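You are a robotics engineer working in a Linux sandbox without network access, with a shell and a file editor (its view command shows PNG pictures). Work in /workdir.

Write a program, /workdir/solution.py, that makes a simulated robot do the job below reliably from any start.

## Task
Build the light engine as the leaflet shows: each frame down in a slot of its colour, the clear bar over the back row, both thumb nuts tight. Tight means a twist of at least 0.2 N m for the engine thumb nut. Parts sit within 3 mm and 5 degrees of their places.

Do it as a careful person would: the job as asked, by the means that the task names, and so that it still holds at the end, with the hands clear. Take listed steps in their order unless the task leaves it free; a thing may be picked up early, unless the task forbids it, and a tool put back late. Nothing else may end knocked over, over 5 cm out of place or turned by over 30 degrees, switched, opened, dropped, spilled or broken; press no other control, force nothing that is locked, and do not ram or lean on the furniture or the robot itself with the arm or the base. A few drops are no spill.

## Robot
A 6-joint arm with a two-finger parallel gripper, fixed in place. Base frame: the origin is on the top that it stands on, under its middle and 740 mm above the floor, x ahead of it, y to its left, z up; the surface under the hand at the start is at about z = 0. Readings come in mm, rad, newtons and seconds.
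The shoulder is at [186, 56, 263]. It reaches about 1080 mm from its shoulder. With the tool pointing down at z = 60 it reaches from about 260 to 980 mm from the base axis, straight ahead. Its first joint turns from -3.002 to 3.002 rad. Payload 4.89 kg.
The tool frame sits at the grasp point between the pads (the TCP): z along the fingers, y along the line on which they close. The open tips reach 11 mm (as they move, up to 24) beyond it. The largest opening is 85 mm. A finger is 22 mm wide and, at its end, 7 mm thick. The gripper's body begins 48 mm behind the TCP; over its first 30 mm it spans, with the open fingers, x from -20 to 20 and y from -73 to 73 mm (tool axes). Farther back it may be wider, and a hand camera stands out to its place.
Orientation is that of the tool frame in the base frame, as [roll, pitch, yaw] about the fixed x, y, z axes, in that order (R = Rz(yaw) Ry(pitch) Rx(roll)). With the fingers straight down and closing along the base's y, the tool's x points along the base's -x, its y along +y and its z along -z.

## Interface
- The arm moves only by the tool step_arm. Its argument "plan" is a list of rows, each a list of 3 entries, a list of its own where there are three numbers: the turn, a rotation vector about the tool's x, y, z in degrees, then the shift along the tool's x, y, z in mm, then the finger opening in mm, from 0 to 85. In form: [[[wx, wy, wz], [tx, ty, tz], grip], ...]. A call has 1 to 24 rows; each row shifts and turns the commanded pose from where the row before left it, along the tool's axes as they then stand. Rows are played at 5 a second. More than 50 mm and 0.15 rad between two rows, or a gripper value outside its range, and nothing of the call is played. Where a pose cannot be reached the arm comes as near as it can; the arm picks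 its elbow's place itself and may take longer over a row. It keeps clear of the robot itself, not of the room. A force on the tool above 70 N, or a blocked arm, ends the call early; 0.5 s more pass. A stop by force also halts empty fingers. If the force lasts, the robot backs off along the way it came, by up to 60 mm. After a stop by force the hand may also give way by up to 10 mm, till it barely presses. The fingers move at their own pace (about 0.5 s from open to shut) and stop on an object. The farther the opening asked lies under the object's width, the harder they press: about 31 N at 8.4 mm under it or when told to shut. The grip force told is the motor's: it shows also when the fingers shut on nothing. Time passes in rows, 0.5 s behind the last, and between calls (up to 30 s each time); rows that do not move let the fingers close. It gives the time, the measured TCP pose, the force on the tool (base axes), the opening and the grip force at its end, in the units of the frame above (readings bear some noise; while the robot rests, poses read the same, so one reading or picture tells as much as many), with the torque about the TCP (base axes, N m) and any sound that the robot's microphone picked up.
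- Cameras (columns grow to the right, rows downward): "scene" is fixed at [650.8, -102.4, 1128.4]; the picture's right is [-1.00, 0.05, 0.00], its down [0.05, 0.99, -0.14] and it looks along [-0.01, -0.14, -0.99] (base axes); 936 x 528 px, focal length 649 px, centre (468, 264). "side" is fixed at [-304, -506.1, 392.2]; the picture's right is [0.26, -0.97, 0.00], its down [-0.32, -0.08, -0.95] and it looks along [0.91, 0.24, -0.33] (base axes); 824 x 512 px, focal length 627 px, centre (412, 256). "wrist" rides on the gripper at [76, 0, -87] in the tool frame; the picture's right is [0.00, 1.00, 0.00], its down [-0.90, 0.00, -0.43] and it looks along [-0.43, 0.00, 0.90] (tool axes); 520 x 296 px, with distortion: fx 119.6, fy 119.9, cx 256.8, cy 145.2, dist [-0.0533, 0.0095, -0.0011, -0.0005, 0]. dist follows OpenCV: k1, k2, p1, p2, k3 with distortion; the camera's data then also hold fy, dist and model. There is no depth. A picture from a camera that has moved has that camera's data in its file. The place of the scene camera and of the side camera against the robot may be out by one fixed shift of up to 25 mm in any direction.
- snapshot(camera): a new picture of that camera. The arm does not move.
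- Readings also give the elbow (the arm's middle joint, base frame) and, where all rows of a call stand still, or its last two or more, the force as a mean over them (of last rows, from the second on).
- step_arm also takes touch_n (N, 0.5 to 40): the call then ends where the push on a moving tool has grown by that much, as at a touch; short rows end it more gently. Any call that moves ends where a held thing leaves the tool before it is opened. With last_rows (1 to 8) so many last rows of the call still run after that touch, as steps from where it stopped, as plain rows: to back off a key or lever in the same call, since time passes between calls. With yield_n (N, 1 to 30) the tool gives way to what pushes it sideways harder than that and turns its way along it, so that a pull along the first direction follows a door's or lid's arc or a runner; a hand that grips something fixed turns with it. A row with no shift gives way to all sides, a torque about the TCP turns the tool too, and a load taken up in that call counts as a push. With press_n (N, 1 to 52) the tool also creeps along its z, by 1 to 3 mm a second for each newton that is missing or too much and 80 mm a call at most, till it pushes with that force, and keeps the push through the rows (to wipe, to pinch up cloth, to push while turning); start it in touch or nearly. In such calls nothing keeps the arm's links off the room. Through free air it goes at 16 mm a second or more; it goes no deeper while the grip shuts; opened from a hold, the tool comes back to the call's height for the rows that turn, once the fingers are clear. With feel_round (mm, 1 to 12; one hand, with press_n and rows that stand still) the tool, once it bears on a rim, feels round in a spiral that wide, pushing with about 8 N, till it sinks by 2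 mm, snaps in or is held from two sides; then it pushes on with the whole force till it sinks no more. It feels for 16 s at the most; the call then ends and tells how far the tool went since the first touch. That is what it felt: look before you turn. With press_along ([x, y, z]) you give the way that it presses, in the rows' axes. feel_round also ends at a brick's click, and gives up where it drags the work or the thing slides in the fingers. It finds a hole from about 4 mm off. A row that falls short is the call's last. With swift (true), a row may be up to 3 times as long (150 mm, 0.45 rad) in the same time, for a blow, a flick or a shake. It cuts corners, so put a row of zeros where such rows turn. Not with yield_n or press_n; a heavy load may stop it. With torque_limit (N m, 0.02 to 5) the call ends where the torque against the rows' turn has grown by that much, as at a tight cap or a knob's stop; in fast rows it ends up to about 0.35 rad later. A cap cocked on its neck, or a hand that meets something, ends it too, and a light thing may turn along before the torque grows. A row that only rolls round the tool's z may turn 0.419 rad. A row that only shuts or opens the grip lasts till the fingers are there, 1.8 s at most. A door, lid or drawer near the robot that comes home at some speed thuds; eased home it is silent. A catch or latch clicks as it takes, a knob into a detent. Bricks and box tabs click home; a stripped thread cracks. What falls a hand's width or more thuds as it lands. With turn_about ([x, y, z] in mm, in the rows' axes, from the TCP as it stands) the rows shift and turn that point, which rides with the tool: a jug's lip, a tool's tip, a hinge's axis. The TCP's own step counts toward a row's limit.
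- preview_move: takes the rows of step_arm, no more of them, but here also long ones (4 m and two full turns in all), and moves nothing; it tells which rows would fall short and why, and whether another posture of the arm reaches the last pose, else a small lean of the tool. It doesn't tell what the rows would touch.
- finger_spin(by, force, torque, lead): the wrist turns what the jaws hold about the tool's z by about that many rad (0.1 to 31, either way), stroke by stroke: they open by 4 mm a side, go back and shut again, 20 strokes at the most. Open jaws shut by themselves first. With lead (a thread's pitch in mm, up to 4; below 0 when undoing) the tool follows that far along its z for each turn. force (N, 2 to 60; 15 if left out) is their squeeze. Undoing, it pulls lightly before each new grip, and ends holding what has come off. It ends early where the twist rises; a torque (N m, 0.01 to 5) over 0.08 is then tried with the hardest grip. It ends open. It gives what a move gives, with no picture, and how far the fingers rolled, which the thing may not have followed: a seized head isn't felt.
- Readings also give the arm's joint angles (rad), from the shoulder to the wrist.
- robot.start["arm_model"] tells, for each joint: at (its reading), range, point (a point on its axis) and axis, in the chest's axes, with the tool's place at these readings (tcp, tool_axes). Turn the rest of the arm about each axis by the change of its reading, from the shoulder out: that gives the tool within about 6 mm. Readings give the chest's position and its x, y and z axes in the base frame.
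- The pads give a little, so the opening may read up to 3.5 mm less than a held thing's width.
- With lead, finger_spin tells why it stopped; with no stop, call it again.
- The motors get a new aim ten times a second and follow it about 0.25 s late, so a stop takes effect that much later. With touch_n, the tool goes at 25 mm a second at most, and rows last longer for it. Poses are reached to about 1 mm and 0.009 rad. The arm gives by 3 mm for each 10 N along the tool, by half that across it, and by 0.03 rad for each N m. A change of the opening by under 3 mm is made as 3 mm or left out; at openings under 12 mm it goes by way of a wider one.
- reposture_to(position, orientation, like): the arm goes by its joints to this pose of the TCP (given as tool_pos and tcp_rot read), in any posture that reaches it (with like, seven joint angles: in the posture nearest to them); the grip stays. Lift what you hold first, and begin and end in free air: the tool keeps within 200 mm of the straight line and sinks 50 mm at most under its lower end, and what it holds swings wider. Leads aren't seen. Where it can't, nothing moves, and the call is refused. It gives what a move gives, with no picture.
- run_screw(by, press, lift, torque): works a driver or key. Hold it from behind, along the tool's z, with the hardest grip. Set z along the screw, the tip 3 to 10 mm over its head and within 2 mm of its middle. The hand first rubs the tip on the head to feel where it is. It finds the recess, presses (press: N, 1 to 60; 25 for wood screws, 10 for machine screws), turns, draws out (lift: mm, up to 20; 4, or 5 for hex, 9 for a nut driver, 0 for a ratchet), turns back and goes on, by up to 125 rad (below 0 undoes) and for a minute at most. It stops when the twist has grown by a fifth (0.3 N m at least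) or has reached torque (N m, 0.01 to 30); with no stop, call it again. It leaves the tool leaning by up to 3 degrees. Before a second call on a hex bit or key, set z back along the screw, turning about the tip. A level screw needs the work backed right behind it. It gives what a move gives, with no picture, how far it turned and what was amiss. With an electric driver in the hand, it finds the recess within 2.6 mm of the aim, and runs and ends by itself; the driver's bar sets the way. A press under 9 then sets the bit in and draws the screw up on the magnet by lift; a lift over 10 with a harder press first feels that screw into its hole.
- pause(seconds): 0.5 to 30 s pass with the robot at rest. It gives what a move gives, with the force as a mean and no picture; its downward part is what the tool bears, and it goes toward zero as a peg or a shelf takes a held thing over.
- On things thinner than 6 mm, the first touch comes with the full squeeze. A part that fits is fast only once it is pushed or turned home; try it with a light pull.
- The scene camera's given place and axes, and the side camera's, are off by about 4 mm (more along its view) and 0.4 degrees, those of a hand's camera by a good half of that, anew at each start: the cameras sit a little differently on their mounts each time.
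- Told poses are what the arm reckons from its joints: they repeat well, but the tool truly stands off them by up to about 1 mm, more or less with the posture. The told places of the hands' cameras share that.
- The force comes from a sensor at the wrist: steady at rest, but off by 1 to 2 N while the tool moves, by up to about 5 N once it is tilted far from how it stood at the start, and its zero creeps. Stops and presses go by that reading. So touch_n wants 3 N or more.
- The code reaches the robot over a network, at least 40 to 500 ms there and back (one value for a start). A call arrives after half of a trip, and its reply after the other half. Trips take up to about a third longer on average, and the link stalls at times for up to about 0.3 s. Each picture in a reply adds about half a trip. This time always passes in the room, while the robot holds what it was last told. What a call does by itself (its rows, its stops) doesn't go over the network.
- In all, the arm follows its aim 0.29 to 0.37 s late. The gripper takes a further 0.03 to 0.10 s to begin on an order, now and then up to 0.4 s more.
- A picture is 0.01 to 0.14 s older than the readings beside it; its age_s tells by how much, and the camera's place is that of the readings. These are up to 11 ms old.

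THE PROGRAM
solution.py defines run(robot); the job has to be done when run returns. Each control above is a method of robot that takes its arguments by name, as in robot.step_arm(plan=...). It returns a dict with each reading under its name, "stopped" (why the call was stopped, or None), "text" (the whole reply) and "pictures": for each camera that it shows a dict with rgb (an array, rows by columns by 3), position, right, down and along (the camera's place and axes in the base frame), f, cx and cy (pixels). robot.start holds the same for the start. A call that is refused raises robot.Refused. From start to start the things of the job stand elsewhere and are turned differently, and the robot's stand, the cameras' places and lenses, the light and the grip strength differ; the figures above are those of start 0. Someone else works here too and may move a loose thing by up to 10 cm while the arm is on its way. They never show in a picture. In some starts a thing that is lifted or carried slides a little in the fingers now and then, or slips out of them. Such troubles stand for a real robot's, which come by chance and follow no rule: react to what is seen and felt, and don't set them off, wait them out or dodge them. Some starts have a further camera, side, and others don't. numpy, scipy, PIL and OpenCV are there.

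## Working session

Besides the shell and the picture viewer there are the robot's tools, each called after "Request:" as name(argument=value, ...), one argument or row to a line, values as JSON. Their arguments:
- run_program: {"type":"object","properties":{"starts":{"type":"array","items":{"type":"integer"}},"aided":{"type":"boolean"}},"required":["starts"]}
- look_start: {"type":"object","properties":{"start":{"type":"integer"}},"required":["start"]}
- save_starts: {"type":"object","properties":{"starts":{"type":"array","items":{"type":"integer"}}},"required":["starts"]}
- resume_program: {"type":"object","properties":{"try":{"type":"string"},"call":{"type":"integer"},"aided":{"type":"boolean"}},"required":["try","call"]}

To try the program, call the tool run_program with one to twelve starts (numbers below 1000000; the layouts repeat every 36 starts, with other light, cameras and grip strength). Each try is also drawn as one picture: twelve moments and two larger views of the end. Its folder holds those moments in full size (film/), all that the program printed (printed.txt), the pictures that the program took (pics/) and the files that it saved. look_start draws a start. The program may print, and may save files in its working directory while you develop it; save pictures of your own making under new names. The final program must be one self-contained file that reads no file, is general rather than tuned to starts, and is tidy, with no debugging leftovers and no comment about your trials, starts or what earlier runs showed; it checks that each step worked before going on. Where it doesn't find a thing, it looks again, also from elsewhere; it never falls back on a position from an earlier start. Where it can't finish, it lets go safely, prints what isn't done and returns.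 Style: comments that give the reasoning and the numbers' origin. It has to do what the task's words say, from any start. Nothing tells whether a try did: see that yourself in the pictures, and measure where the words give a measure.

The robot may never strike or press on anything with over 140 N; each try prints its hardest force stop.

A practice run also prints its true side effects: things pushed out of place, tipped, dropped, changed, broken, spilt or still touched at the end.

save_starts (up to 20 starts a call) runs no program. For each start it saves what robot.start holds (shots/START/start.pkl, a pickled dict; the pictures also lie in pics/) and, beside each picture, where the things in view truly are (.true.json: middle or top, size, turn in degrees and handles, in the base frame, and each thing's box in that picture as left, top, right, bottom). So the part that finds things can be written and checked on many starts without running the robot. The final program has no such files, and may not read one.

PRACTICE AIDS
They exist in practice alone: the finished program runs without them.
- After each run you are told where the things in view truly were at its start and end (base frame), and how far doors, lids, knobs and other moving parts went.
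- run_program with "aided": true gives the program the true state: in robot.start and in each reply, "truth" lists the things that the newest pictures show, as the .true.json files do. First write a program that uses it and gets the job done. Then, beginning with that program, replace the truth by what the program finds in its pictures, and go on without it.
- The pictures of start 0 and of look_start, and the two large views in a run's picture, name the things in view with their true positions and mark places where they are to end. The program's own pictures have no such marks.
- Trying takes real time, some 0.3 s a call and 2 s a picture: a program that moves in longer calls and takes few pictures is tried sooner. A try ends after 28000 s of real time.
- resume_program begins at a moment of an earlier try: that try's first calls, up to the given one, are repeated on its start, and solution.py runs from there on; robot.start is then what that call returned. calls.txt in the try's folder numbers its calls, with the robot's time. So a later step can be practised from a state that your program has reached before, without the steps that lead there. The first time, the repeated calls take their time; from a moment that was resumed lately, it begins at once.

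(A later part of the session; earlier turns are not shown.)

```bash
cd /workdir && cat src/models.py src/world.py
```

```text
from vision import *

# ---------------------------------------------------------------------------------------------
# Shapes. Sizes are in mm, measured in the hand camera's pictures, by touch and by the jaws.
# A paint that ends in "." looks alike from all sides.
# ---------------------------------------------------------------------------------------------

DECK, GUIDE_TOP, POST_TOP, STUD_TOP, POST_X, BACK_ROW = 12.0, 33.0, 52.5, 71.0, 164.0, 76.0

# The slots in the leaflet's order: colour, x, y, and the turn of the frame's width. The engine's
# x points to the right and its y to the back, as seen from the side of its name plate.
SLOTS = [('red', -86, 0, 90), ('green', -52, 34, 0), ('blue', -18, 0, 90),
         ('brown', -128, 76, 45), ('brown', -128, 0, -45), ('brown', 24, 0, 45),
         ('yellow', 24, 76, 45), ('purple', -52, 76, 45),
         ('orange', -128, 38, 0), ('orange', -90, 76, 90),
         ('teal', 60, 76, 90), ('pink', 86, 76, 90), ('white', 112, 76, 90), ('white', 138, 76, 90)]
PANELS = ('red', 'green', 'blue')    # these frames carry a ribbon on top
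POCKETS = [flat(0, y, 6) for y in range(-108, 109, 36)]
ALONG_Y = rot([-np.pi / 2, 0, 0])


def channels(inner, outer, lip, gap, wall, top):
    """Two upright U-shaped guides that face each other along x."""
    z, solids = (DECK, top), []
    for s in (-1, 1):
        solids.append(box('guide.', (s * inner, s * outer), (-wall, wall), z))
        solids += [box('guide.', (s * lip, s * inner), (t * gap, t * wall), z) for t in (-1, 1)]
    return solids


def engine_shape():
    solids = [box('plate', (-178, 178), (-100, 102), (0, 4)), box('deck', (-174, 174), (-30, 100), (4, DECK)),
              box('deck', (-88, -16), (-96, -30), (4, DECK)), box('label.', (28, 138), (-77.5, -47), (0, 4.2))]
    for colour, x, y, turn in SLOTS:
        mark = [box(colour + '.', (-13.8, 13.8), (-6.1, 6.1), (7, DECK + 0.1))]
        solids += placed(flat(x, y, 0, turn), channels(19, 21.3, 14.6, 3.7, 6.1, GUIDE_TOP) + mark)
    solids += placed(flat(113, 0), channels(21, 23.3, 16.7, 6.7, 9, 30))
    solids += placed(flat(-52, 0), channels(15.8, 18.4, 7.7, 15.8, 18.4, 20))
    solids += placed(flat(-52, -36), channels(27, 29.6, 23.3, 3.5, 6.2, GUIDE_TOP))
    for x in (-POST_X, POST_X):
        solids += [disc('guide.', x, BACK_ROW, (DECK, POST_TOP), 15), disc('stud', x, BACK_ROW, (POST_TOP, STUD_TOP), 5)]
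    return solids


def rack_shape():
    solids = [box('rack', (-26, 26), (-126.5, 126.5), (0, 6))]
    solids += [box('wall', (s * 19.7, s * 22.2), (-126.5, 126.5), (6, 19)) for s in (-1, 1)]
    ends = [-126.5] + [P[1, 3] + s * 4.2 for P in POCKETS for s in (-1, 1)] + [126.5]
    return solids + [box('block', (-19.7, 19.7), ends[k:k + 2], (6, 18)) for k in range(0, 16, 2)]


def frame_shape(colour):
    solids = [box(colour, (-18, 18), (-3, 3), z) for z in ((1.3, 4.2), (30.3, 40))] + [box(colour, (-17, 17), (-2, 2), (0, 1.3))]
    solids += [box(colour, (s * 14, s * 18), (-3, 3), (4.2, 30.3)) for s in (-1, 1)]
    solids.append(box('pane.', (-14, 14), (-1, 1), (4.2, 30.3)))
    if colour in PANELS:
        solids.append(box('ribbon', (-9.5, 9.5), (-1, 1), (40, 50)))
    return solids


def lens_shape():
    rings = [((7.4, 25), 31.7), ((-7, 7.4), 36.5), ((-20, -7), 40.9), ((-31, -20), 39)]
    barrel = [disc('black.', 0, 0, y, diameter) for y, diameter in rings]
    return [box('flange', (-26, 26), (25, 31), (0, 48))] + placed(pose((0, 0, 24), ALONG_Y), barrel)


def fan_shape():
    label = placed(pose((0, 0, 20), ALONG_Y), [disc('label.', 0, 0, (-6.1, 0), 14)])
    return [box('black', (-20, 20), (-6, 6), (0, 40))] + label


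def prism_shape():
    return [box('base', (-15, 15), (-15, 15), (1.5, 6)), box('base', (-14, 14), (-14, 14), (0, 1.5)),
            box('glass', (-14.3, 14.3), (-14.3, 14.3), (6, 33)), box('cap', (-14.6, 14.6), (-14.6, 14.6), (33, 34.4))]


def bar_shape():
    holes = [disc('hole.', x, 0, (0, 3.1), 6) for x in (-POST_X, POST_X)]
    return [box('clear', (-178, 178), (-19.4, 19.4), (0, 3)), box('handle', (-34.5, 34.5), (-7.5, 7.5), (3, 21))] + holes


def nut_shape():
    return [disc('brass', 0, 0, (9.5, 20), 25.6), disc('brass', 0, 0, (0, 9.5), 13), disc('hole.', 0, 0, (-0.1, 20.1), 5.4)]


def leaflet_shape(thick=4.0):
    """A board 306 mm high that leans back at 60 degrees from its foot, which runs along x."""
    return placed(pose(R=rot([np.radians(60), 0, 0])), [box('paper', (-212.5, 212.5), (0, 306), (-thick, 0))])


def stand_shape():
    """The robot's plate with the drum under it, in the base frame."""
    return [box('stand', (-118, 158), (-215, 125), (60, 102)), disc('stand', 10, 0, (0, 60), 280)]


MAST = disc('stand', -82, -173, (100, 1300), 60)    # rises from the plate


def tip(opening):
    """How far the finger tips reach beyond the TCP: they swing on links 57 mm long."""
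    return -32.7 + np.sqrt(57 ** 2 - (opening / 2 - 6) ** 2)


def strut(a, b, thick, wide):
    """A link of the gripper between two points (y, z) of the tool frame."""
    (y, z), (dy, dz) = np.add(a, b) / 2, np.subtract(b, a)
    return Solid('hand', pose((0, y, z), rot([np.arctan2(dz, dy), 0, 0])), (wide, np.hypot(dy, dz) + thick, thick))


def hand_shape(opening, shut=None):
    """The hand in the tool frame, the two pads first; with shut, the pads fill their way to that opening."""
    shut = opening if shut is None else shut
    y, z = opening / 2, tip(opening)
    solids = [box('hand', (-11, 11), (s * shut / 2, s * (y + 7.5)), (z - 38, tip(shut))) for s in (-1, 1)]
    for s in (-1, 1):
        knuckle, heel = (s * (y + 6.7), z - 44.3), (s * (y + 24.6), z - 50.8)
        solids += [strut((s * (y + 6), z - 19), (s * (y + 14), z - 42), 10, 15), strut(knuckle, heel, 12, 27),
                   strut((s * 12.7, -77), knuckle, 12, 39), strut((s * (58 + y / 7), -62 - y * 0.55), heel, 15, 27)]
    return solids + [box('hand', (-31, 31), (-42, 42), (-145, -63)), box('hand', (30, 97), (-18, 18), (-120, -83)),
                     box('hand', (-64, -30), (-25, 25), (-125, -82))]


# ---------------------------------------------------------------------------------------------
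# Kinds of part, and the ways in which the jaws can hold them.
# ---------------------------------------------------------------------------------------------

def turned(axis, count, about=(0, 0, 0)):
    return [pose(about, rot(np.multiply(axis, 2 * np.pi * k / count))) @ inv(pose(about)) for k in range(count)]


def rectangle(x, z):
    """Points 1 mm apart, so that their count is an area."""
    return np.array([(a, b) for a in np.arange(x[0] + 0.5, x[1]) for b in np.arange(z[0] + 0.5, z[1])])


class Pinch:
    """Two parallel faces of a part. T puts its y along the closing line, midway between them; the pads
    may bear on the points `bear` (x, z) and stay off `spare`. `area` (mm2) makes a sure hold, and
    `cost` ranks the pinches of one part."""

    def __init__(self, T, width, bear, area, cost=0.0, spare=None):
        self.T, self.width, self.bear, self.area, self.cost, self.spare = T, width, bear, area, cost, spare


class Kind:
    """`turns` leave the part looking the same; `entry` is how deep it goes into its seat."""

    def __init__(self, name, solids, turns, entry, pinches):
        self.name, self.solids, self.turns, self.entry, self.pinches = name, solids, turns, entry, pinches
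        self.hull = np.concatenate([outline(s) for s in solids])
        self.centre, self.size = (self.hull.min(0) + self.hull.max(0)) / 2, np.ptp(self.hull, axis=0)
        self.radius = np.linalg.norm(self.hull - self.centre, axis=1).max()

    def lying(self, R, x, y):
        """The pose in which the part, turned by R, rests on the table with its middle over (x, y)."""
        middle = R @ self.centre
        return pose((x - middle[0], y - middle[1], -(self.hull @ R[2]).min()), R)

    def is_steady(self, R):
        """Turned by R, it takes a lean of 15 degrees or more to tip it over."""
        x, y, z = np.abs(R) @ self.size
        return min(x, y) > 0.27 * z

    def apart(self, A, B):
        """How far its points lie from each other in two poses (mm), turns that don't show aside."""
        return min(np.linalg.norm(apply(A @ S, self.hull) - apply(B, self.hull), axis=1).max() for S in self.turns)


ACROSS, UPRIGHT = rot_z(90), rot([np.pi / 2, 0, 0])
HALF_TURN = turned((0, 0, 1), 2)
# The six faces that a part can lie on, upright first and upside down last.
RESTS = [np.eye(3)] + [rot(np.multiply(axis, np.pi / 2)) for axis in ((1, 0, 0), (-1, 0, 0), (0, 1, 0), (0, -1, 0), (2, 0, 0))]


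def frame_kind(colour):
    # Held by its edges, a frame shows its face to the hand camera. Held by its faces, the pads bear
    # on the rails, behind which the pane lies 2 mm deep.
    face = rectangle((-18, 18), (0, 40))
    rails = face[(np.abs(face[:, 0]) > 14) | (np.abs(face[:, 1] - 17) > 13)]
    pinches = [Pinch(pose(R=ACROSS), 36, rectangle((-3, 3), (0, 40)), 72), Pinch(pose(), 6, rails, 190, 0.5)]
    if colour not in PANELS:
        pinches.append(Pinch(pose((0, 0, 20), UPRIGHT), 40, rectangle((-18, 18), (-3, 3)), 72, 0.6))
    return Kind(colour, frame_shape(colour), HALF_TURN, GUIDE_TOP - DECK, pinches)


def lens_kind():
    flange = rectangle((-26, 26), (0, 48))
    barrel = np.hypot(flange[:, 0], flange[:, 1] - 24) < 22
    rim = rectangle((-3, 3), (-24, 24))
    return Kind('lens', lens_shape(), turned((0, 1, 0), 2, (0, 0, 24)), GUIDE_TOP - DECK,
                [Pinch(pose((0, 0, 24), ACROSS), 40, rectangle((-20, 7), (-7, 3)), 220),
                 Pinch(pose((0, 28, 0)), 6, flange[~barrel], 140, 1.0, flange[barrel]),
                 Pinch(pose((0, 28, 24), ACROSS), 52, rim, 90, 1.5),
                 Pinch(pose((0, 0, 24), rot([0, np.pi / 2, 0]) @ ACROSS), 40, rectangle((-20, 7), (-7, 7)), 220, 0.5)])


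def fan_kind():
    return Kind('fan', fan_shape(), turned((0, 1, 0), 4, (0, 0, 20)), 30 - DECK,
                [Pinch(pose(R=ACROSS), 40, rectangle((-6, 6), (0, 40)), 140),
                 Pinch(pose(), 12, rectangle((-20, 20), (0, 40)), 250, 0.3),
                 Pinch(pose((0, 0, 20), UPRIGHT), 40, rectangle((-20, 20), (-6, 6)), 140, 0.3)])


def prism_kind():
    return Kind('prism', prism_shape(), turned((0, 0, 1), 4), 20 - DECK,
                [Pinch(pose(), 30, rectangle((-15, 15), (0, 34)), 260),
                 Pinch(pose((0, 0, 17), UPRIGHT), 34, rectangle((-15, 15), (-15, 15)), 260, 0.5)])


def bar_kind():
    return Kind('bar', bar_shape(), HALF_TURN, STUD_TOP - POST_TOP, [Pinch(pose(), 14, rectangle((-35, 35), (5, 22)), 330)])


def nut_kind():
    # It slips 8 mm over the stud's plain end before the thread takes it.
    return Kind('nut', nut_shape(), turned((0, 0, 1), 24), 8.0, [Pinch(pose(), 25, rectangle((-4, 4), (8, 20)), 85)])
from models import *

# ---------------------------------------------------------------------------------------------
# What is known to stand where, and how near the robot comes to it.
# ---------------------------------------------------------------------------------------------

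class Thing:
    def __init__(self, name, solids, T=None):
        self.name, self.solids, self.T = name, solids, T


class Part(Thing):
    """A loose part; T is None while it isn't known where it lies, and while it is in the hand."""

    def __init__(self, kind, seat):
        super().__init__(kind.name, kind.solids)
        self.kind = kind
        self.seat = seat        # its place in the engine's frame
        self.last = None        # the point where it was lost
        self.rack = None        # the rack that it stands in
        self.tumbled = False    # it has fallen or been knocked, and may lie any way up
        self.fitted = False

    def middle(self):
        return apply(self.T, self.kind.centre)

    def lose(self, where, tumbled):
        self.T, self.last, self.rack, self.tumbled, self.fitted = None, where, None, tumbled, False


class World:
    def __init__(self):
        self.engine, self.leaflet = Thing('engine', engine_shape()), Thing('leaflet', leaflet_shape())
        self.stand = Thing('stand', stand_shape(), pose())
        self.racks = [Thing('rack', rack_shape()) for _ in range(2)]
        frames, nut = {colour: frame_kind(colour) for colour, *_ in SLOTS}, nut_kind()
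        # Each kind with its seat in the engine's frame, in the leaflet's order. The lens has its
        # flange in the guides at y = -36; a nut first rests 6 turns of 1 mm above the bar.
        steps = ([(prism_kind(), flat(-52, 0, DECK))] + [(frames[c], flat(x, y, DECK, turn)) for c, x, y, turn in SLOTS]
                 + [(fan_kind(), flat(113, 0, DECK)), (lens_kind(), flat(-52, -64, DECK)), (bar_kind(), flat(0, BACK_ROW, POST_TOP))]
                 + [(nut, flat(x, BACK_ROW, STUD_TOP - nut.entry)) for x in (-POST_X, POST_X)])
        self.parts = [Part(kind, seat) for kind, seat in steps]
        self.bench = np.zeros((0, 2), np.float32)    # outline of the table top, as far as it has been seen

    def things(self, but=()):
        return [t for t in [self.engine, self.leaflet, self.stand] + self.racks + self.parts if t.T is not None and t not in but]

    def bodies(self, but=()):
        return [(t.T, t.solids) for t in self.things(but)]

    def load_of(self, holder):
        """The parts that stand in a rack, or in the engine."""
        return [p for p in self.parts if p.rack is holder or (p.fitted and holder is self.engine)]

    def loaded(self, holder):
        """The solids of a rack or the engine together with its load, in its own frame."""
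        return holder.solids + [s for p in self.load_of(holder) for s in placed(inv(holder.T) @ p.T, p.solids)]

    def move_rack(self, rack, T):
        for thing in self.load_of(rack):
            thing.T = T @ inv(rack.T) @ thing.T
        rack.T = T

    def empty_pockets(self):
        """Each as (rack, pose)."""
        return [(rack, rack.T @ P) for rack in self.racks for P in POCKETS
                if all(np.linalg.norm(p.T[:3, 3] - (rack.T @ P)[:3, 3]) > 10 for p in self.load_of(rack))]

    def near_engine(self, X):
        """The table reaches no farther from the engine, which is bolted to it."""
        local = apply(inv(self.engine.T), X)
        return (np.abs(local[..., 0]) < 690) & (np.abs(local[..., 1] + 40) < 430)

    def behind_leaflet(self, point):
        return self.leaflet.T is not None and np.all(np.abs(apply(inv(self.leaflet.T), point)[:2] - (0, 200)) < (230, 200))

    def widen_bench(self, X):
        self.bench = cv2.convexHull(np.r_[self.bench, X[:, :2]].astype(np.float32))[:, 0]

    def on_bench(self, X, margin=0.0):
        inside = np.ones(np.shape(X)[:-1], bool)
        corners = cv2.approxPolyDP(self.bench, 5, True)[:, 0]
        for a, (dx, dy) in zip(corners, np.roll(corners, -1, 0) - corners):
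            inside &= dx * (X[..., 1] - a[1]) - dy * (X[..., 0] - a[0]) > margin * np.hypot(dx, dy)
        return inside


def skyline(bodies, X):
    """The height of the known bodies over points (x, y) of the table."""
    top = np.zeros(X.shape[:-1], np.float32)
    above = np.concatenate([X, np.full(top.shape + (1,), 500.0)], -1)
    for M, solid in ((inv(T @ s.T), s) for T, solids in bodies for s in solids):
        near, hit, _ = cast(solid, np.moveaxis(apply(M, above), -1, 0), M[:3, :3] @ (1e-4, 2e-4, -1))
        top = np.where(hit, np.maximum(top, 500 - near), top)
    return top.astype(np.float32)


class Boxes:
    """Solids as arrays, for measuring gaps; a round one counts as the box that holds it."""

    def __init__(self, bodies):
        self.T = np.array([T @ s.T for T, solids in bodies for s in solids])
        self.half = np.array([s.half for _, solids in bodies for s in solids])

    def distances(self, points):
        """From each point to each box."""
        local = np.einsum('pnk,nkj->pnj', points[:, None] - self.T[:, :3, 3], self.T[:, :3, :3])
        return np.linalg.norm(np.maximum(np.abs(local) - self.half, 0), axis=2)

    def gaps(self, other, T, far=30.0):
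        """For each of the other boxes, moved by T, the gap to the nearest of these (separating axes), `far` at most."""
        B = T @ other.T
        j, i = np.nonzero(self.distances(B[:, :3, 3]) < np.linalg.norm(other.half, axis=1)[:, None] + far)
        gaps = np.full(len(B), float(far))
        if len(i):
            a, b = self.T[i, :3, :3].transpose(0, 2, 1), B[j, :3, :3].transpose(0, 2, 1)
            axes = np.concatenate([a, b, np.cross(a[:, :, None], b[:, None]).reshape(-1, 9, 3)], 1)
            apart = np.abs(axes @ (B[j, :3, 3] - self.T[i, :3, 3])[..., None])
            apart -= np.abs(axes @ a.transpose(0, 2, 1)) @ self.half[i, :, None] + np.abs(axes @ b.transpose(0, 2, 1)) @ other.half[j, :, None]
            length = np.linalg.norm(axes, axis=2)
            np.minimum.at(gaps, j, np.where(length > 0.01, apart[..., 0] / np.maximum(length, 0.01), -1e3).max(1))
        return gaps

    def heights(self, T):
        """The lowest point of each box, moved by T."""
        B = T @ self.T
        return B[:, 2, 3] - (np.abs(B[:, 2, :3]) * self.half).sum(1)
```

```bash
cd /workdir && cat src/sight.py
```

```text
from world import *

# ---------------------------------------------------------------------------------------------
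# Finding things in pictures.
# ---------------------------------------------------------------------------------------------

# Colours as they look once a picture is balanced so that the table has its own.
PAINT = {name: np.array(rgb, np.float32) for name, rgb in {
    'table': (150, 175, 152), 'plate': (140, 140, 146), 'deck': (98, 98, 101), 'label': (185, 185, 178),
    'guide': (28, 29, 28), 'stud': (120, 120, 120), 'red': (135, 55, 52), 'green': (62, 110, 68), 'blue': (52, 72, 122),
    'brown': (88, 73, 64), 'yellow': (215, 185, 78), 'purple': (120, 88, 160), 'orange': (205, 118, 66),
    'teal': (70, 148, 143), 'pink': (186, 128, 142), 'white': (187, 192, 181)}.items()}
TABLE = PAINT['table']
FRAME_COLOURS = tuple(sorted({colour for colour, *_ in SLOTS}))


def whole(view):
    return 0, 0, view.w, view.h


def ground(view, z=0.0):
    """Where the ray of each pixel meets the height z; far away for rays that don't point down."""
    x, y = view.rays(1)
    d = np.dstack([x, y, np.ones_like(x)]) @ view.T[:3, :3].T
    return view.T[:3, 3] + d * ((z - view.T[2, 3]) / np.minimum(d[..., 2:], -1e-3))


def off_colour(image, colour, dim, bright):
    """How far pixels are from a colour that may be lit more or less brightly."""
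    light = (image * colour).sum(-1) / np.maximum((colour * colour).sum(-1), 1.0)
    return np.linalg.norm(image - np.clip(light, dim, bright)[..., None] * colour, axis=-1)


def balance(view, world):
    """Evens out colour cast, exposure and uneven light, by the table's colour round each pixel, and
    adds the bare table that shows to what is known of its extent."""
    floor = ground(view)
    bare = world.near_engine(floor) & (view.valid > 0) & (render(view, world.bodies(), whole(view), 1)[0] == 0)
    soft = blur(view.rgb, 0.7)
    tone = np.median(soft[bare], axis=0)
    weight = (bare & (off_colour(soft, tone, 0.75, 1.3) < 8)).astype(np.float32)
    local = (smooth(soft * weight[..., None], 24) + 0.01 * tone) / (smooth(weight, 24)[..., None] + 0.01)
    view.rgb = view.rgb * TABLE / local
    world.widen_bench(floor[cv2.erode(weight, np.ones((9, 9), np.uint8)) > 0])
    view.bench = world.on_bench(floor)


def strange(view, bodies):
    """For each pixel, from 0 to 1: it shows something that is neither the table nor one of the bodies."""
    label, depth, faces, _ = render(view, bodies, whole(view), 1)
    image, weight = blur(view.rgb, 0.6), view.valid + 1e-3
    for _ in range(2):
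        sums = np.stack([np.bincount(label.ravel(), (image[..., c] * weight).ravel(), len(faces)) for c in range(3)], 1)
        colours = (sums / (np.bincount(label.ravel(), weight.ravel(), len(faces))[:, None] + 1e-6)).astype(np.float32)
        colours[0] = TABLE
        weight = view.valid / (1 + ((image - colours[label]) ** 2).sum(2) / 30 ** 2) + 1e-3
    # The table's hue is true to 2 levels and shadows take up to a quarter of its light; painted
    # and shiny things vary more.
    bare = cv2.erode((label == 0).astype(np.uint8), np.ones((3, 3), np.uint8)) > 0
    expected = blur(colours[label], 1.0)
    odd = np.where(bare, off_colour(image, expected, 0.72, 1.2) / 5 - 1, off_colour(image, expected, 0.65, 1.5) / 10 - 1.2)
    return np.clip(odd, 0, 1), label, depth


def likeness(view, paint):
    """For each pixel, from 0 to 1: its colour could be that paint's."""
    image = blur(view.rgb, 0.6)
    brass = np.clip((image[..., 0] - image[..., 2]) / (image[..., 0] + 20) * 6 - 1, 0, 1) * (image[..., 0] > 0.9 * image[..., 1])
    black = np.clip((95 - image.max(2)) / 20, 0, 1)
    if paint in FRAME_COLOURS:
        # Faces that the lamps don't reach are darker and lack a white sheen of some 30 levels.
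        off = np.minimum(off_colour(image, PAINT[paint], 0.6, 1.4), off_colour(image, PAINT[paint] - 30, 0.25, 1.3))
        return np.clip(2 - off / (5 + 0.035 * image.sum(2)), 0, 1)
    return {'brass': brass, 'black': black, 'flange': 1 - black}.get(paint, 1 - brass)


def telling(solids):
    """The solids whose look can be foretold, each with the name that likeness() knows its paint by."""
    named = [(s, s.paint.strip('.')) for s in solids]
    return [(s, name if name in FRAME_COLOURS + ('brass', 'black', 'flange') else 'grey')
            for s, name in named if name not in ('pane', 'label', 'hole', 'ribbon')]


class Evidence:
    """What a view shows beyond the known bodies. Unless the thing sought may lie anywhere, only the bare table counts."""

    def __init__(self, view, bodies, anywhere=False):
        self.view, self.known = view, {}
        self.odd, label, self.depth = strange(view, bodies)
        self.bare = cv2.erode((label == 0).astype(np.uint8), np.ones((3, 3), np.uint8)) > 0
        self.counts = view.valid * (view.bench | (label > 0) if anywhere else view.bench & self.bare)

    def marks(self, paint):
        """+1 where a thing of that paint shows, -1 where it surely isn't, 0 where nothing can be told."""
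        if paint not in self.known:
            like = likeness(self.view, paint)
            self.known[paint] = (self.odd * like - np.where(self.bare, 1 - self.odd * (1 + like) / 2, (1 - self.odd) * (1 - like))) * self.counts
        return self.known[paint]

    def strike(self, T, solids):
        """A thing has been found here, so these pixels tell nothing more."""
        covered = (render(self.view, [(T, solids)], whole(self.view), 1)[0] > 0).astype(np.uint8)
        self.counts, self.known = self.counts * (1 - cv2.dilate(covered, np.ones((3, 3), np.uint8))), {}


class Silhouette:
    """Compares a shape's outline, paint by paint, with the evidence of one or more views."""

    def __init__(self, solids, evidence):
        solids, names = zip(*telling(solids))
        paints = sorted(set(names))
        shapes = [outline(s) for s in solids]
        self.points, self.ends = np.concatenate(shapes), np.cumsum([len(s) for s in shapes])[:-1]
        self.middles, self.codes = np.array([s.T[:3, 3] for s in solids]), [paints.index(n) + 1 for n in names]
        self.centre = (self.points.min(0) + self.points.max(0)) / 2
        self.views = [e.view for e in evidence]
        self.marks = [np.array([np.max([e.marks(p) for p in paints], 0)] + [e.marks(p) for p in paints]) for e in evidence]

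    def draw(self, T, margin):
        """For each view: which pixels the shape covers, and the marks there (outside it, those of any of its paints)."""
        for view, marks in zip(self.views, self.marks):
            uv = view.project(apply(T, self.points))
            x0, y0 = np.clip(uv.min(0) - margin, 0, (view.w - 1, view.h - 1)).astype(int)
            x1, y1 = np.clip(uv.max(0) + margin + 2, (x0 + 1, y0 + 1), (view.w, view.h)).astype(int)
            mask = np.zeros((y1 - y0, x1 - x0), np.uint8)
            shapes = np.split(np.round(8 * (uv - (x0, y0))).astype(np.int32), self.ends)
            for k in np.argsort(-np.linalg.norm(apply(T, self.middles) - view.T[:3, 3], axis=1)):
                cv2.fillConvexPoly(mask, cv2.convexHull(shapes[k]), self.codes[k], shift=3)
            yield mask > 0, np.choose(mask, marks[:, y0:y1, x0:x1])

    def gain(self, T):
        return sum(float(marks[inside].sum()) for inside, marks in self.draw(T, 0))

    def share(self, T):
        """From 0 to 1: the outline is filled, and nothing is left over round it."""
        good = bad = 0.0
        for inside, marks in self.draw(T, 6):
            far, near = (cv2.dilate(inside.astype(np.uint8), np.ones((k, k), np.uint8)) for k in (11, 3))
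            good += np.maximum(marks[inside], 0).sum()
            bad += (0.5 - np.minimum(marks[inside], 0.5)).sum() / 1.5 + np.maximum(marks[far > near], 0).sum()
        return good / (good + bad + 5)

    def climb(self, T, steps, rounds=3):
        """Moves T uphill by ever smaller steps: shifts (mm) along the base axes and turns (degrees) about them."""
        best, moves = self.gain(T), np.diag(steps)[np.flatnonzero(steps)]
        for _ in range(rounds):
            for _ in range(12):
                middle = apply(T, self.centre)
                tries = [pose(middle + d[:3], rot(np.radians(d[3:]))) @ pose(-middle) @ T for d in np.r_[moves, -moves]]
                gains = [self.gain(t) for t in tries]
                if max(gains) <= best:
                    break
                best, T = max(gains), tries[int(np.argmax(gains))]
            moves = moves / 2
        return T

    def patches(self, k=0):
        """The marked patches of a view: (pixel at the middle, count of pixels)."""
        _, _, stats, middles = cv2.connectedComponentsWithStats((self.marks[k][0] > 0.3).astype(np.uint8))
        return [(m, s[cv2.CC_STAT_AREA]) for m, s in zip(middles[1:], stats[1:]) if s[cv2.CC_STAT_AREA] >= 20]

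    def standing(self, pixel, yaws):
        """The upright pose on the table, near a pixel of the first view, whose outline fits best: (share, pose)."""
        middle = ray_point(self.views[0], pixel, self.centre[2])
        tries = sorted((pose(middle, rot_z(yaw)) @ pose(-self.centre) for yaw in yaws), key=self.gain)[-3:]
        step = max(4.0, np.ptp(self.points, axis=0).max() / 25)
        T = max((self.climb(T, (step, step, 0, 0, 0, 8)) for T in tries), key=self.gain)
        return self.share(T), T


def fit(views, others, solids, T, spread, pivot=None, softs=(1.5, 1, 0.5, 0, 0), margin=8):
    """Moves a body from T until its drawing matches the views. `spread` is how far it may be off (mm and
    degrees) along and about the axes of `pivot`. Gives the pose and the last Match of each view."""
    start = pose(T[:3, 3]) if pivot is None else pivot
    shape, P = placed(inv(start) @ T, solids), start
    firm = np.diag(1 / (np.maximum(spread, 1e-3) * ([1.0] * 3 + [np.pi / 180] * 3)) ** 2)
    for soften in softs:
        H, g, matches = firm.copy(), -firm @ offset(start, P), []
        for view in views:
            window = view.window(P, shape, margin + 2 * soften)
            if min(window[2] - window[0], window[3] - window[1]) > 8:
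                matches.append(Match(view, [(P, shape)] + others, window, 2 if soften > 1 else 3, soften))
                h, b = matches[-1].normal()
                H, g = H + h / 9, g + b / 9    # neighbouring pixels err alike, so about one in nine counts
        P = nudged(P, np.linalg.solve(H, g))
    return P @ inv(start) @ T, matches


def misfit(views, others, solids, poses, margin=4):
    """For each pose of a body, how much of the views is left unexplained, and on how many pixels it
    shows; all are judged on the same pixels. A pose of None leaves the body out."""
    results = np.zeros((len(poses), 2))
    for view in views:
        window = view.window(pose(), [s for T in poses if T is not None for s in placed(T, solids)], margin)
        if min(window[2] - window[0], window[3] - window[1]) > 8:
            for row, T in zip(results, poses):
                match = Match(view, [(pose(), []) if T is None else (T, solids)] + others, window, 2)
                row += match.loss, match.pixels_of(0)
    return results


def presence(views, others, solids, T):
    """What a body explains in the views, for each of its pixels: 0.5 or more where it really is, and
    about 0 or less where it isn't."""
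    (there, pixels), (gone, _) = misfit(views, others, solids, [T, None], 3)
    return (gone - there) / (pixels + 20)


def sample(view, X, image):
    uv = view.project(X).astype(np.float32)
    return cv2.remap(image, uv[..., 0], uv[..., 1], cv2.INTER_LINEAR)


def find_engine(view, around, reach, turns):
    """Correlates the engine's plan with the picture laid flat on the deck's height; gives (score, pose)."""
    step, half = 4.0, np.array([188, 112])
    X = np.dstack(np.meshgrid(*(np.arange(-h, h + 0.1, step / 3) for h in half), [0.0]))
    plan = np.tile(TABLE, X.shape[:2] + (1,))
    for s in sorted(engine_shape(), key=lambda s: s.T[2, 3] + s.half[2]):
        plan[np.all(np.abs(apply(inv(s.T), X)[..., :2]) < s.half[:2], axis=2)] = PAINT[s.paint.strip('.')]
    plan = blur(plan, 2)[::3, ::3]
    xs, ys = (np.arange(-h - reach, h + reach + 0.1, step) for h in half)
    X, image, found = np.dstack(np.meshgrid(xs, ys, [DECK])), blur(view.rgb, 1.0), []
    image[view.valid == 0] = image.mean((0, 1))
    for turn in turns:
        T = around @ flat(0, 0, 0, turn)
        _, score, _, (i, j) = cv2.minMaxLoc(cv2.matchTemplate(sample(view, apply(T, X), image), plan, cv2.TM_CCOEFF_NORMED))
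        found.append((score, T @ flat(xs[i] + half[0], ys[j] + half[1])))
    return max(found, key=lambda f: f[0])


def ray_point(view, pixel, z):
    x, y = (r[int(round(pixel[1])), int(round(pixel[0]))] for r in view.rays(1))
    d = view.T[:3, :3] @ (x, y, 1)
    return view.T[:3, 3] + d * (z - view.T[2, 3]) / min(d[2], -1e-3)


def spot(view, world, wanted, but=()):
    """Looks for things that stand upright on the bare table; the best match takes its patch, then the
    next best. Gives their poses. True matches share 0.7 or more of their outline with the marks."""
    evidence = Evidence(view, world.bodies(but))
    found, tried, left = {}, {}, list(wanted)
    while left:
        offers = []
        for thing in {t.name: t for t in reversed(left)}.values():
            solids = thing.solids + [box('grey', (-18, 18), (P[1, 3] - 3, P[1, 3] + 3), (6, 46)) for P in POCKETS if thing.name == 'rack']
            shape = Silhouette(solids, [evidence])
            for pixel, count in shape.patches():
                key = (thing.name, count, *pixel)
                if key not in tried:
                    size = next(shape.draw(flat(*ray_point(view, pixel, 10)[:2]), 0))[0].sum()
                    if 0.3 * size < count < 25 * size:
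                        tried[key] = shape.standing(pixel, range(0, {'nut': 1, 'lens': 360}.get(thing.name, 180), 15))
                if key in tried:
                    offers.append((*tried[key], thing, solids))
        share, T, thing, solids = max(offers, key=lambda offer: offer[0], default=(0, None, None, None))
        if share < 0.68:
            break
        found[thing] = T
        left.remove(thing)
        evidence.strike(T, solids)
    return found


def find_leaflet(view, world):
    """The leaflet stands on the table behind the engine; None if it doesn't show there."""
    shape = Silhouette(world.leaflet.solids, [Evidence(view, world.bodies([world.leaflet]))])
    tries = [world.engine.T @ flat(x, y, 0, yaw) for x in range(-200, 201, 50) for y in range(110, 300, 40) for yaw in (-15, 0, 15)]
    T = shape.climb(max(tries, key=shape.gain), (24, 24, 0, 0, 0, 6), 5)
    inside, marks = next(shape.draw(T, 0))
    return T if (marks[inside] > 0).sum() > 0.6 * (marks[inside] != 0).sum() + 200 else None


def top_colour(matches, paint):
    """The mean colour that Matches found on their first body's top faces of one paint."""
    faces = [(m.area[k], m.colours[k]) for m in matches for k, face in enumerate(m.faces) if face == (0, paint, 2)]
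    return sum((area * colour for area, colour in faces), np.zeros(3)) / (sum(area for area, _ in faces) + 1e-6)


def colour_miss(colour, name):
    """How far a colour is from a paint, for its brightness."""
    return off_colour(colour, PAINT[name], 0.55, 1.45) / (20 + np.linalg.norm(colour))


def label_side(view, T):
    """Along which way of the fan's y its label faces: -1 or 1, or 0 if the view shows neither hub well.
    The label reads about 130 and the bare hub about 15."""
    eye = apply(inv(T), view.T[:3, 3]) - (0, 0, 20)
    side = np.sign(eye[1])
    hub = apply(T, [[(x, 6 * side, 20 + z) for x in (-3, 0, 3)] for z in (-3, 0, 3)])
    if abs(eye[1]) < 0.3 * np.linalg.norm(eye) or sample(view, hub, view.valid).min() < 1:
        return 0
    return side if sample(view, hub, view.rgb).mean() > 60 else -side


def rod(a, b, radius):
    z = (b - a) / np.linalg.norm(b - a)
    x = np.cross(z, np.eye(3)[np.argmin(np.abs(z))])
    x /= np.linalg.norm(x)
    return Solid('arm.', pose((a + b) / 2, np.c_[x, np.cross(z, x), z]), (2 * radius, 2 * radius, np.linalg.norm(b - a) + 1.6 * radius), True)


def leave_out(view, bodies, grow):
    """From now on the pixels that show these bodies don't count, nor `grow` pixels round them."""
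    hidden = (render(view, bodies, whole(view), 1)[0] > 0).astype(np.uint8)
    view.valid = view.valid * (1 - cv2.dilate(hidden, cv2.getStructuringElement(cv2.MORPH_ELLIPSE, (2 * grow + 1,) * 2)))
```

```bash
cd /workdir && cat src/arm.py; cat dev.py drop.py cfg.py loc.py ex.py lg.sh f.sh
```

```text
from vision import *


# ---------------------------------------------------------------------------------------------
# The arm.
# ---------------------------------------------------------------------------------------------

def tool_pose(reply):
    return pose(reply['tool_pos'], Rotation.from_euler('xyz', reply['tcp_rot']).as_matrix())


def hand(p, yaw, tilt=0.0):
    """Tool pose at p, fingers down, camera towards yaw; a positive tilt swings the fingers towards the camera."""
    return pose(p, rot_z(yaw) @ np.diag([1.0, -1.0, -1.0]) @ rot([0, np.radians(tilt), 0]))


class Kinematics:
    """The arm's geometry, from the robot's own model: it swings about z, three parallel joints move it
    in an upright plane, and two more lean and roll the tool."""

    def __init__(self, start):
        model = start['arm_model']
        keep = [0, 1, 3, 4, 5, 6]    # the third of the seven readings belongs to no joint
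        point, axis = np.array(model['point'])[keep], np.array(model['axis'])[keep]
        self.range = np.array(model['range'])[keep]
        self.base = point[0] + np.round(start['chest position'])
        self.upper, self.fore = (np.linalg.norm(np.cross(point[k + 1] - point[k], axis[1])) for k in (1, 2))
        self.beside = (point[4] - point[0]) @ axis[1]
        self.ahead = (point[4] - point[5]) @ axis[4]
        self.hand = (model['tcp'] - point[4]) @ axis[5]

    def to_wrist(self, T):
        """A tool pose as the swing, the wrist's place (out, up) in the arm's plane, and the tool's pitch, lean and roll."""
        x, z = T[:3, 0], T[:3, 2]
        w = T[:3, 3] - self.hand * z - self.base
        far = max(np.hypot(w[0], w[1]), self.beside + 1)
        swing = np.arctan2(w[1], w[0]) - np.arcsin(self.beside / far)
        x, z = (rot([0, 0, -swing]) @ np.c_[x, z]).T
        pitch = np.arctan2(-z[0], -z[2])
        home = np.array([-np.cos(pitch), 0, np.sin(pitch)])
        roll = np.arctan2(np.cross(home, x) @ z, home @ x)
        return np.array([swing, np.sqrt(far ** 2 - self.beside ** 2), w[2], pitch, -np.arcsin(z[1]), roll])

    def from_wrist(self, w):
        swing, out, up, pitch, lean, roll = w
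        S = rot([0, 0, swing])
        R = S @ rot([0, pitch, 0]) @ rot([-lean, 0, 0]) @ np.diag([-1.0, 1.0, -1.0]) @ rot([0, 0, roll])
        return pose(self.base + S @ [out, self.beside, up] + self.hand * R[:, 2], R)

    def joints(self, T):
        """The joint angles for a tool pose, with the elbow up."""
        swing, out, up, pitch, lean, roll = self.to_wrist(T)
        out, up = out - self.ahead * np.cos(pitch), up + self.ahead * np.sin(pitch)
        bend = np.arccos(np.clip((out ** 2 + up ** 2 - self.upper ** 2 - self.fore ** 2) / (2 * self.upper * self.fore), -1, 1))
        lift = np.arctan2(out, up) - np.arctan2(self.fore * np.sin(bend), self.upper + self.fore * np.cos(bend))
        return np.array([swing, lift, bend, lift + bend - pitch, lean + np.pi / 2, roll])

    def links(self, T):
        """The arm as rods (end, end, radius) when the tool is at T, the first three being its shoulder.
        The radii are read from pictures of it."""
        swing, lift, bend = self.joints(T)[:3]
        _, out, up = self.to_wrist(T)[:3]
        elbow = self.upper * np.array([np.sin(lift), 0, np.cos(lift)])
        wrist = elbow + self.fore * np.array([np.sin(lift + bend), 0, np.cos(lift + bend)])
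        centre, y = np.array([out, self.beside, up]), np.array([0, 1.0, 0])
        knee, z = wrist + self.beside * y, rot([0, 0, -swing]) @ T[:3, 2]
        rods = [(0 * y, (0, 0, -160), 66), (0 * y, 160 * y, 64), (138 * y, 0.3 * elbow + 138 * y, 52),
                (0.3 * elbow + 138 * y, elbow + 138 * y, 47), (elbow + 160 * y, elbow, 62), (elbow + 7 * y, wrist + 7 * y, 45),
                (wrist - 15 * y, knee, 43), (knee + 0.2 * (knee - centre), centre, 43), (centre - 20 * z, centre + 100 * z, 43)]
        turn = pose(self.base, rot([0, 0, swing]))
        return [(apply(turn, a), apply(turn, b), r) for a, b, r in rods]

    def reaches(self, T, spare=0.1):
        """The elbow is neither stretched nor folded flat, and every joint has some range to spare."""
        q = self.joints(T)
        return bool(0.25 < q[2] < 2.74 and np.all(q > self.range[:, 0] + spare) and np.all(q < self.range[:, 1] - spare))

    def way(self, A, B, step=45.0, turn=0.14):
        """Poses from A to B that lie within a row's limits (50 mm, 0.15 rad) of each other. Going evenly in the
        wrist's coordinates leads round the robot's base, and never rolls the wrist through its stop."""
        a, b = self.to_wrist(A), self.to_wrist(B)
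        n = 1
        while True:
            poses = [self.from_wrist(a + (b - a) * k / n) for k in range(n + 1)]
            steps = np.array([offset(P, Q) for P, Q in zip(poses, poses[1:])]).reshape(n, 2, 3)
            need = (np.linalg.norm(steps, axis=2) / [step, turn]).max()
            if need <= 1:
                return poses[1:]
            n = max(n + 1, int(n * need))


class Slip(Exception):
    """The part in the hand is no longer held as it was."""


class Arm:
    """Moves to poses in the base frame, and keeps watch on what the fingers hold."""

    def __init__(self, robot):
        self.robot, self.kin = robot, Kinematics(robot.start)
        self.opening = 85.0    # as ordered
        self.load = None       # the width read when a part was gripped
        self.read(robot.start)

    def read(self, reply):
        """Takes in a reply. A rigid part that stays put keeps the opening to well within 2.5 mm."""
        self.T, self.width, stopped = tool_pose(reply), reply['width'], reply.get('stopped')
        if self.load is not None and (abs(self.width - self.load) > 2.5 or 'left the tool' in (stopped or '')):
            self.load = None
            raise Slip
        return stopped

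    def rows(self, poses):
        steps = [offset(A, B) for A, B in zip([self.T] + poses, poses)]
        return [[np.degrees(d[3:]).tolist(), d[:3].tolist(), float(self.opening)] for d in steps]

    def play(self, poses, **options):
        """One call through the poses. Like the moves below it gives why it was stopped, or None."""
        return self.read(self.robot.step_arm(plan=self.rows(poses), **options))

    def go(self, goal, step=45.0, **options):
        """To a pose, in as many calls of 24 rows as it takes."""
        while True:
            poses = self.kin.way(self.T, goal, step)
            stopped = self.play(poses[:24], **options)
            if stopped or len(poses) <= 24:
                return stopped

    def shift(self, d, step=45.0, **options):
        """In a straight line, by d."""
        n = int(np.clip(np.ceil(np.linalg.norm(d) / step), 1, 24))
        return self.play([pose(np.multiply(d, k / n)) @ self.T for k in range(1, n + 1)], **options)

    def creep(self, goal, step, touch):
        """Straight on to a pose's place, until the push on the tool has grown by `touch` newtons."""
        return self.shift(goal[:3, 3] - self.T[:3, 3], step, touch_n=touch)

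    def is_at(self, T, within):
        """Within so many mm, and as many hundredths of a radian."""
        d = offset(self.T, T)
        return np.linalg.norm(d[:3]) < within and np.linalg.norm(d[3:]) < within / 100

    def allows(self, corners):
        """Whether the robot would go from here through these poses, as far as its own body and reach go."""
        ways = [self.kin.way(A, B) for A, B in zip([self.T] + corners, corners)]
        every = int(np.ceil(sum(map(len, ways)) / (24 - len(ways))))
        poses = [T for way in ways for T in way[::-every][::-1]]
        return 'would fall short' not in self.robot.preview_move(plan=self.rows(poses))

    def grip(self, opening):
        self.opening, self.load = opening, None
        self.play([self.T])
# ---- development only: tracing and saved pictures ----
import pickle, time as _time, os as _os
np.set_printoptions(suppress=True, precision=1, linewidth=220)
_N = [0]
_LOG = open('log.txt', 'w')
def _say(*a):
    print(*a, file=_LOG, flush=True)
def _p(T):
    if T is None: return 'None'
    return '(%.1f %.1f %.1f y%.1f u%.1f)' % (*T[:3, 3], yaw_of(T), np.degrees(np.arccos(np.clip(T[2, 2], -1, 1))))
def _fmt(x):
    if isinstance(x, np.ndarray) and x.shape == (4, 4): return _p(x)
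    if isinstance(x, np.ndarray) and x.size < 10: return str(x)
    if isinstance(x, Thing): return '<%s %s>' % (x.name, _p(x.T))
    if isinstance(x, Kind): return x.name
    if isinstance(x, Move): return 'Move(w%.0f %s o%.0f -> %s o%.0f %s)' % (x.width, _p(x.pick.T), x.pick.opening, _p(x.place.T), x.place.opening, 'engine' if x.target[2, 3] > 11 and x.target[2, 2] > .99 else 'table')
    if isinstance(x, (list, tuple)): return '[' + ' '.join(_fmt(y) for y in x[:16]) + ']'
    if isinstance(x, dict): return '{' + ' '.join('%s:%s' % (_fmt(k), _fmt(v)) for k, v in x.items()) + '}'
    if isinstance(x, (float, np.floating)): return '%.2f' % x
    if isinstance(x, (bool, int, str, np.bool_, type(None))): return str(x)
    return type(x).__name__
_D = [0]
def _trace(owner, name):
    f = owner[name] if isinstance(owner, dict) else getattr(owner, name)
    def g(*a, **k):
        _say('  ' * _D[0] + '>', name, ' '.join(_fmt(x) for x in a if not isinstance(x, (Rig, World, Planner))))
        _D[0] += 1; t = _time.process_time()
        try: r = f(*a, **k)
        finally: _D[0] -= 1
        _say('  ' * _D[0] + '<', name, _fmt(r), '[%.1fs]' % (_time.process_time() - t))
        return r
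    if isinstance(owner, dict): owner[name] = g
    else: setattr(owner, name, g)
class _Spy:
    def __init__(s, robot): s._r = robot; s.start = robot.start; s.Refused = robot.Refused; s.n = 0
    def __getattr__(s, name):
        f = getattr(s._r, name)
        def g(**k):
            s.n += 1
            r = f(**k); s.last = r
            if name == 'preview_move':
                if 'would fall short' in r: _say('  ' * _D[0] + '#%d preview' % s.n, r['text'][:170].replace('\n', ' '))
                return r
            if name != 'snapshot':
                extra = ','.join('%s%s' % (a[:2], b) for a, b in k.items() if a not in ('plan', 'press_along'))
                _say('  ' * _D[0] + '#%d %s %s rows%d t%.0f' % (s.n, name[:4], extra or '', len(k.get('plan', [])), r['time']), _p(tool_pose(r)), 'F', np.array(r['ft_force']), 'w%.1f' % r['width'],
                     ('STOP ' + r['stopped'].replace('stopped in row', '').replace('the force on the tool changed', 'TOUCH')[:40]) if r['stopped'] else '', r.get('fingers rolled', ''), r.get('sound', '') or r.get('sounds', ''), r['text'][:260].replace('\n', ' ') if 'feel_round' in k else '')
            return r
        return g
def state_of(job):
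    w = job.world
    return dict(engine=w.engine.T, leaflet=w.leaflet.T, racks=[r.T for r in w.racks], bench=w.bench, mount=job.mount, scene=job.scene,
                parts=[{**{k: v for k, v in p.__dict__.items() if k not in ('kind', 'solids', 'rack', 'seat')}, 'rack': w.racks.index(p.rack) if p.rack else None} for p in w.parts],
                held=w.parts.index(job.held) if job.held else None, G=job.G, T=job.arm.T, width=job.arm.width, opening=job.arm.opening)
_view = Rig.view
def _view_saved(self, camera='wrist'):
    v = _view(self, camera); _N[0] += 1
    pickle.dump(dict(picture=dict(self.robot.last['pictures'][camera]), camera=camera, state=state_of(self), call=self.robot.n), open('view%03d.pkl' % _N[0], 'wb'))
    _say('  ' * _D[0] + '#%d VIEW %d %s' % (self.robot.n, _N[0], camera))
    return v
Rig.view = _view_saved
for _c in (Survey, Job):
    for _n, _f in list(vars(_c).items()):
        if callable(_f) and _n not in ('descend', 'retreat', '__init__', 'ways_on', 'sweep', 'unplaced', 'note', 'settle_rack', 'align', 'build'): _trace(_c, _n)
def _note(name, f, args):
    def g(*a, **k):
        r = f(*a, **k)
        if r is not None and not (isinstance(r, dict) and not r): _say('  ' * _D[0] + '=', name, *[_fmt(a[i]) for i in args], _fmt(r))
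        return r
    return g
spot = _note('spot', spot, ()); presence = _note('presence', presence, (3,)); label_side = _note('label', label_side, ()); top_colour = _note('colour', top_colour, ())
Volume.peaks = _note('peaks', Volume.peaks, ())
_route = Planner.route
def _route2(self, A, B, *a):
    r = _route(self, A, B, *a)
    if r is None: _say('  ' * _D[0] + '= NOROUTE', _p(A), _p(B))
    return r
Planner.route = _route2
_aim = Job.aim
def _aim2(self, move, *a):
    r = _aim(self, move, *a); target = move.target
    if r is None: return r
    _say('  ' * _D[0] + '= aim-nominal', (r - target @ self.G)[:3, 3], np.degrees(Rotation.from_matrix(r[:3, :3] @ (target @ self.G)[:3, :3].T).as_rotvec()))
    return r
Job.aim = _aim2
_sl = Survey.settle_leaflet
def _sl2(self, views):
    _sl(self, views); _say('= leaflet', _p(self.world.leaflet.T))
Survey.settle_leaflet = _sl2
_run = run
def run(robot):
    pickle.dump({k: v for k, v in robot.start.items() if k not in ('pictures', 'truth')}, open('start.pkl', 'wb'))
    _run(_Spy(robot))
# ---- development only: lets parts fall on purpose, and goes on after a failure ----
_rng = np.random.default_rng()
_todo = {}
_travel = Rig.travel
def _travel2(self, goal):
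    part = self.held
    if part and _todo.get(id(part), 0) > 0:
        _todo[id(part)] -= 1
        corners = self.planner.route(self.arm.T, goal, self.body(), self.planner.obstacles())
        poses = [T for A, B in zip([self.arm.T] + corners, corners) for T in self.kin.way(A, B, 30.0)]
        k = _rng.integers(0, len(poses)) + 1
        while k > 20:
            self.arm.play(poses[:10]); poses = poses[10:]; k -= 10
        rows = self.arm.rows(poses[:k + 2])
        for row in rows[k - 1:]: row[2] = min(85.0, self.arm.width + 14)
        self.arm.load = None
        self.arm.read(self.robot.step_arm(plan=rows))
        _say('DROPPED', part.name, _p(self.arm.T))
        self.arm.grip(0)
        raise Slip
    return _travel(self, goal)
Rig.travel = _travel2
_install = Job.install
def _install2(self, part):
    k = self.world.parts.index(part)
    if k not in ONLY: return
    _todo.setdefault(id(part), int(_rng.random() < DROP.get(part.name, DROP['*'])))
    t = self.robot.last.get('time'); n = self.robot.n
    try:
        _install(self, part)
        _say('RESULT', k, part.name, 'ok', self.robot.n - n)
    except Failure as e:
        _say('RESULT', k, part.name, 'FAILED', e); print('FAILED', k, e)
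        if self.held: self.held = None; self.arm.grip(60)
        part.fitted = False
        part.tumbled = True
Job.install = _install2
_tighten = Job.tighten
Job.tighten = lambda self, nut: _tighten(self, nut) if nut.fitted else True
_sf = Job.stands_fitted
_df = Job.doubtful
Job.doubtful = lambda self, parts: _df(self, [p for p in parts if p.fitted])
ONLY=range(20); DROP={'*':0.3,'brown':.45,'white':.45,'prism':.6,'fan':.8,'lens':.8,'bar':.6,'nut':.5}
from ds import *
# loc.py RUN.START:k:i ... : locate again
def again(a):
    r,k,i=a.split(':')[:3];e=[e for e in examines(r) if e['k']==int(k)][int(i)]
    j,vs=views_of(r,e);w=j.world;part=w.parts[e['k']];part.T=None;t=time.time()
    pockets=w.empty_pockets() if part.name in FRAME_COLOURS else []
    seats=[w.engine.T@p.seat for p in w.parts if p.kind is part.kind or {p.name,part.name}<=set(FRAME_COLOURS)]
    T=locate(part.kind,vs,w.bodies(),np.array(e['point']),[P for _,P in pockets]+seats)
    print(a,part.name,e['pose'],e['pres'],'->',P(T),T[2,:3],'%.2f'%presence(vs,w.bodies(),part.solids,T),'%.0fs'%(time.time()-t),flush=True)
    part.T=T;part.tumbled=True
    return j,vs,part
if __name__=='__main__':
    ims=[];S=int(__import__('os').environ.get('S',380))
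    for a in sys.argv[1:]:
        j,vs,part=again(a)
        for v in vs[:2]:
            win=v.window(part.T,part.solids,14);v.rgb=255*(v.rgb/255)**0.7
            im=draw(v,[(part.T,part.solids)],5,win);k=S/max(im.shape[:2]);im=cv2.resize(im,None,fx=k,fy=k,interpolation=cv2.INTER_AREA)
            ims.append(cv2.copyMakeBorder(im,0,S-im.shape[0],0,S-im.shape[1],cv2.BORDER_CONSTANT))
    mont(ims,'v/a.png',4,1)
import re,glob,sys
def examines(r):
    """(install index, name, point, views, pose text, presence) of each examine in a run's log"""
    d='/workdir/runs/%03d_start%s'%(int(r.split('.')[0]),r.split('.')[1]);k=-1;out=[];cur=None
    from dl import World
    names=[p.name for p in World().parts];top=-1
    for l in open(d+'/log.txt'):
        l=l.strip()
        if m:=re.match(r'> install <(\w+)',l):
            if top<19 and names[top+1]==m.group(1): top+=1;k=top
            else: k=names.index(m.group(1))
        if m:=re.match(r'> examine <(\w+) .*\[(.*)\]',l): cur=dict(k=k,name=m.group(1),point=list(map(float,m.group(2).split())),views=[],pose=None,pres=None)
        if cur:
            if m:=re.match(r'#\d+ VIEW (\d+)',l): cur['views'].append(int(m.group(1)))
            if m:=re.match(r'= presence (\(.*\)) (\S+)',l): cur['pose'],cur['pres']=m.group(1),float(m.group(2))
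            if l.startswith('< examine'): out.append(cur);cur=None
    return out
if __name__=='__main__':
    for e in examines(sys.argv[1]):
        if len(sys.argv)<3 or e['k']==int(sys.argv[2]): print(e['k'],e['name'],e['point'],e['views'],e['pose'],e['pres'])
#!/bin/bash
# lg.sh RUN.START part-index [sed range]: the log of one part's install, short
d=runs/$(printf %03d ${1%.*})_start${1#*.}
awk -v k="$2" '/^ *> install/{c++} c==k' $d/log.txt | grep -vE "> (refresh|aim|stands_fitted|choose|inspect|pick|place|lower)|< (refresh|aim)" | sed 's/^ *//; s/ step  rows/ r/; s/ t[0-9]* (/ (/; s/  */ /g; s/\[[0-9.]*s\]//' | cut -c1-${W:-170} | sed -n "${3:-p}"
#!/bin/bash
# f.sh RUN.START k [n]: very short log of one install
W=${W:-135} ./lg.sh $1 $2 | grep -vE "^#[0-9]+ (r|VIEW)|^. advance|^. search|^. after_slip|^< inspect True|^< examine True|^< lower True|^> examine|to15 rows|aim-nominal \[ ?-?[01]\.[0-9]? " | sed 's/ step / /; s/TOUCH by as much.*/T/; s/ rows[0-9]*//; s/\.[0-9]\([ )]\)/\1/g' | awk '!(/^< choose/ && p ~ /^= presence/){print} {p=$0}' | head -${3:-60}
```

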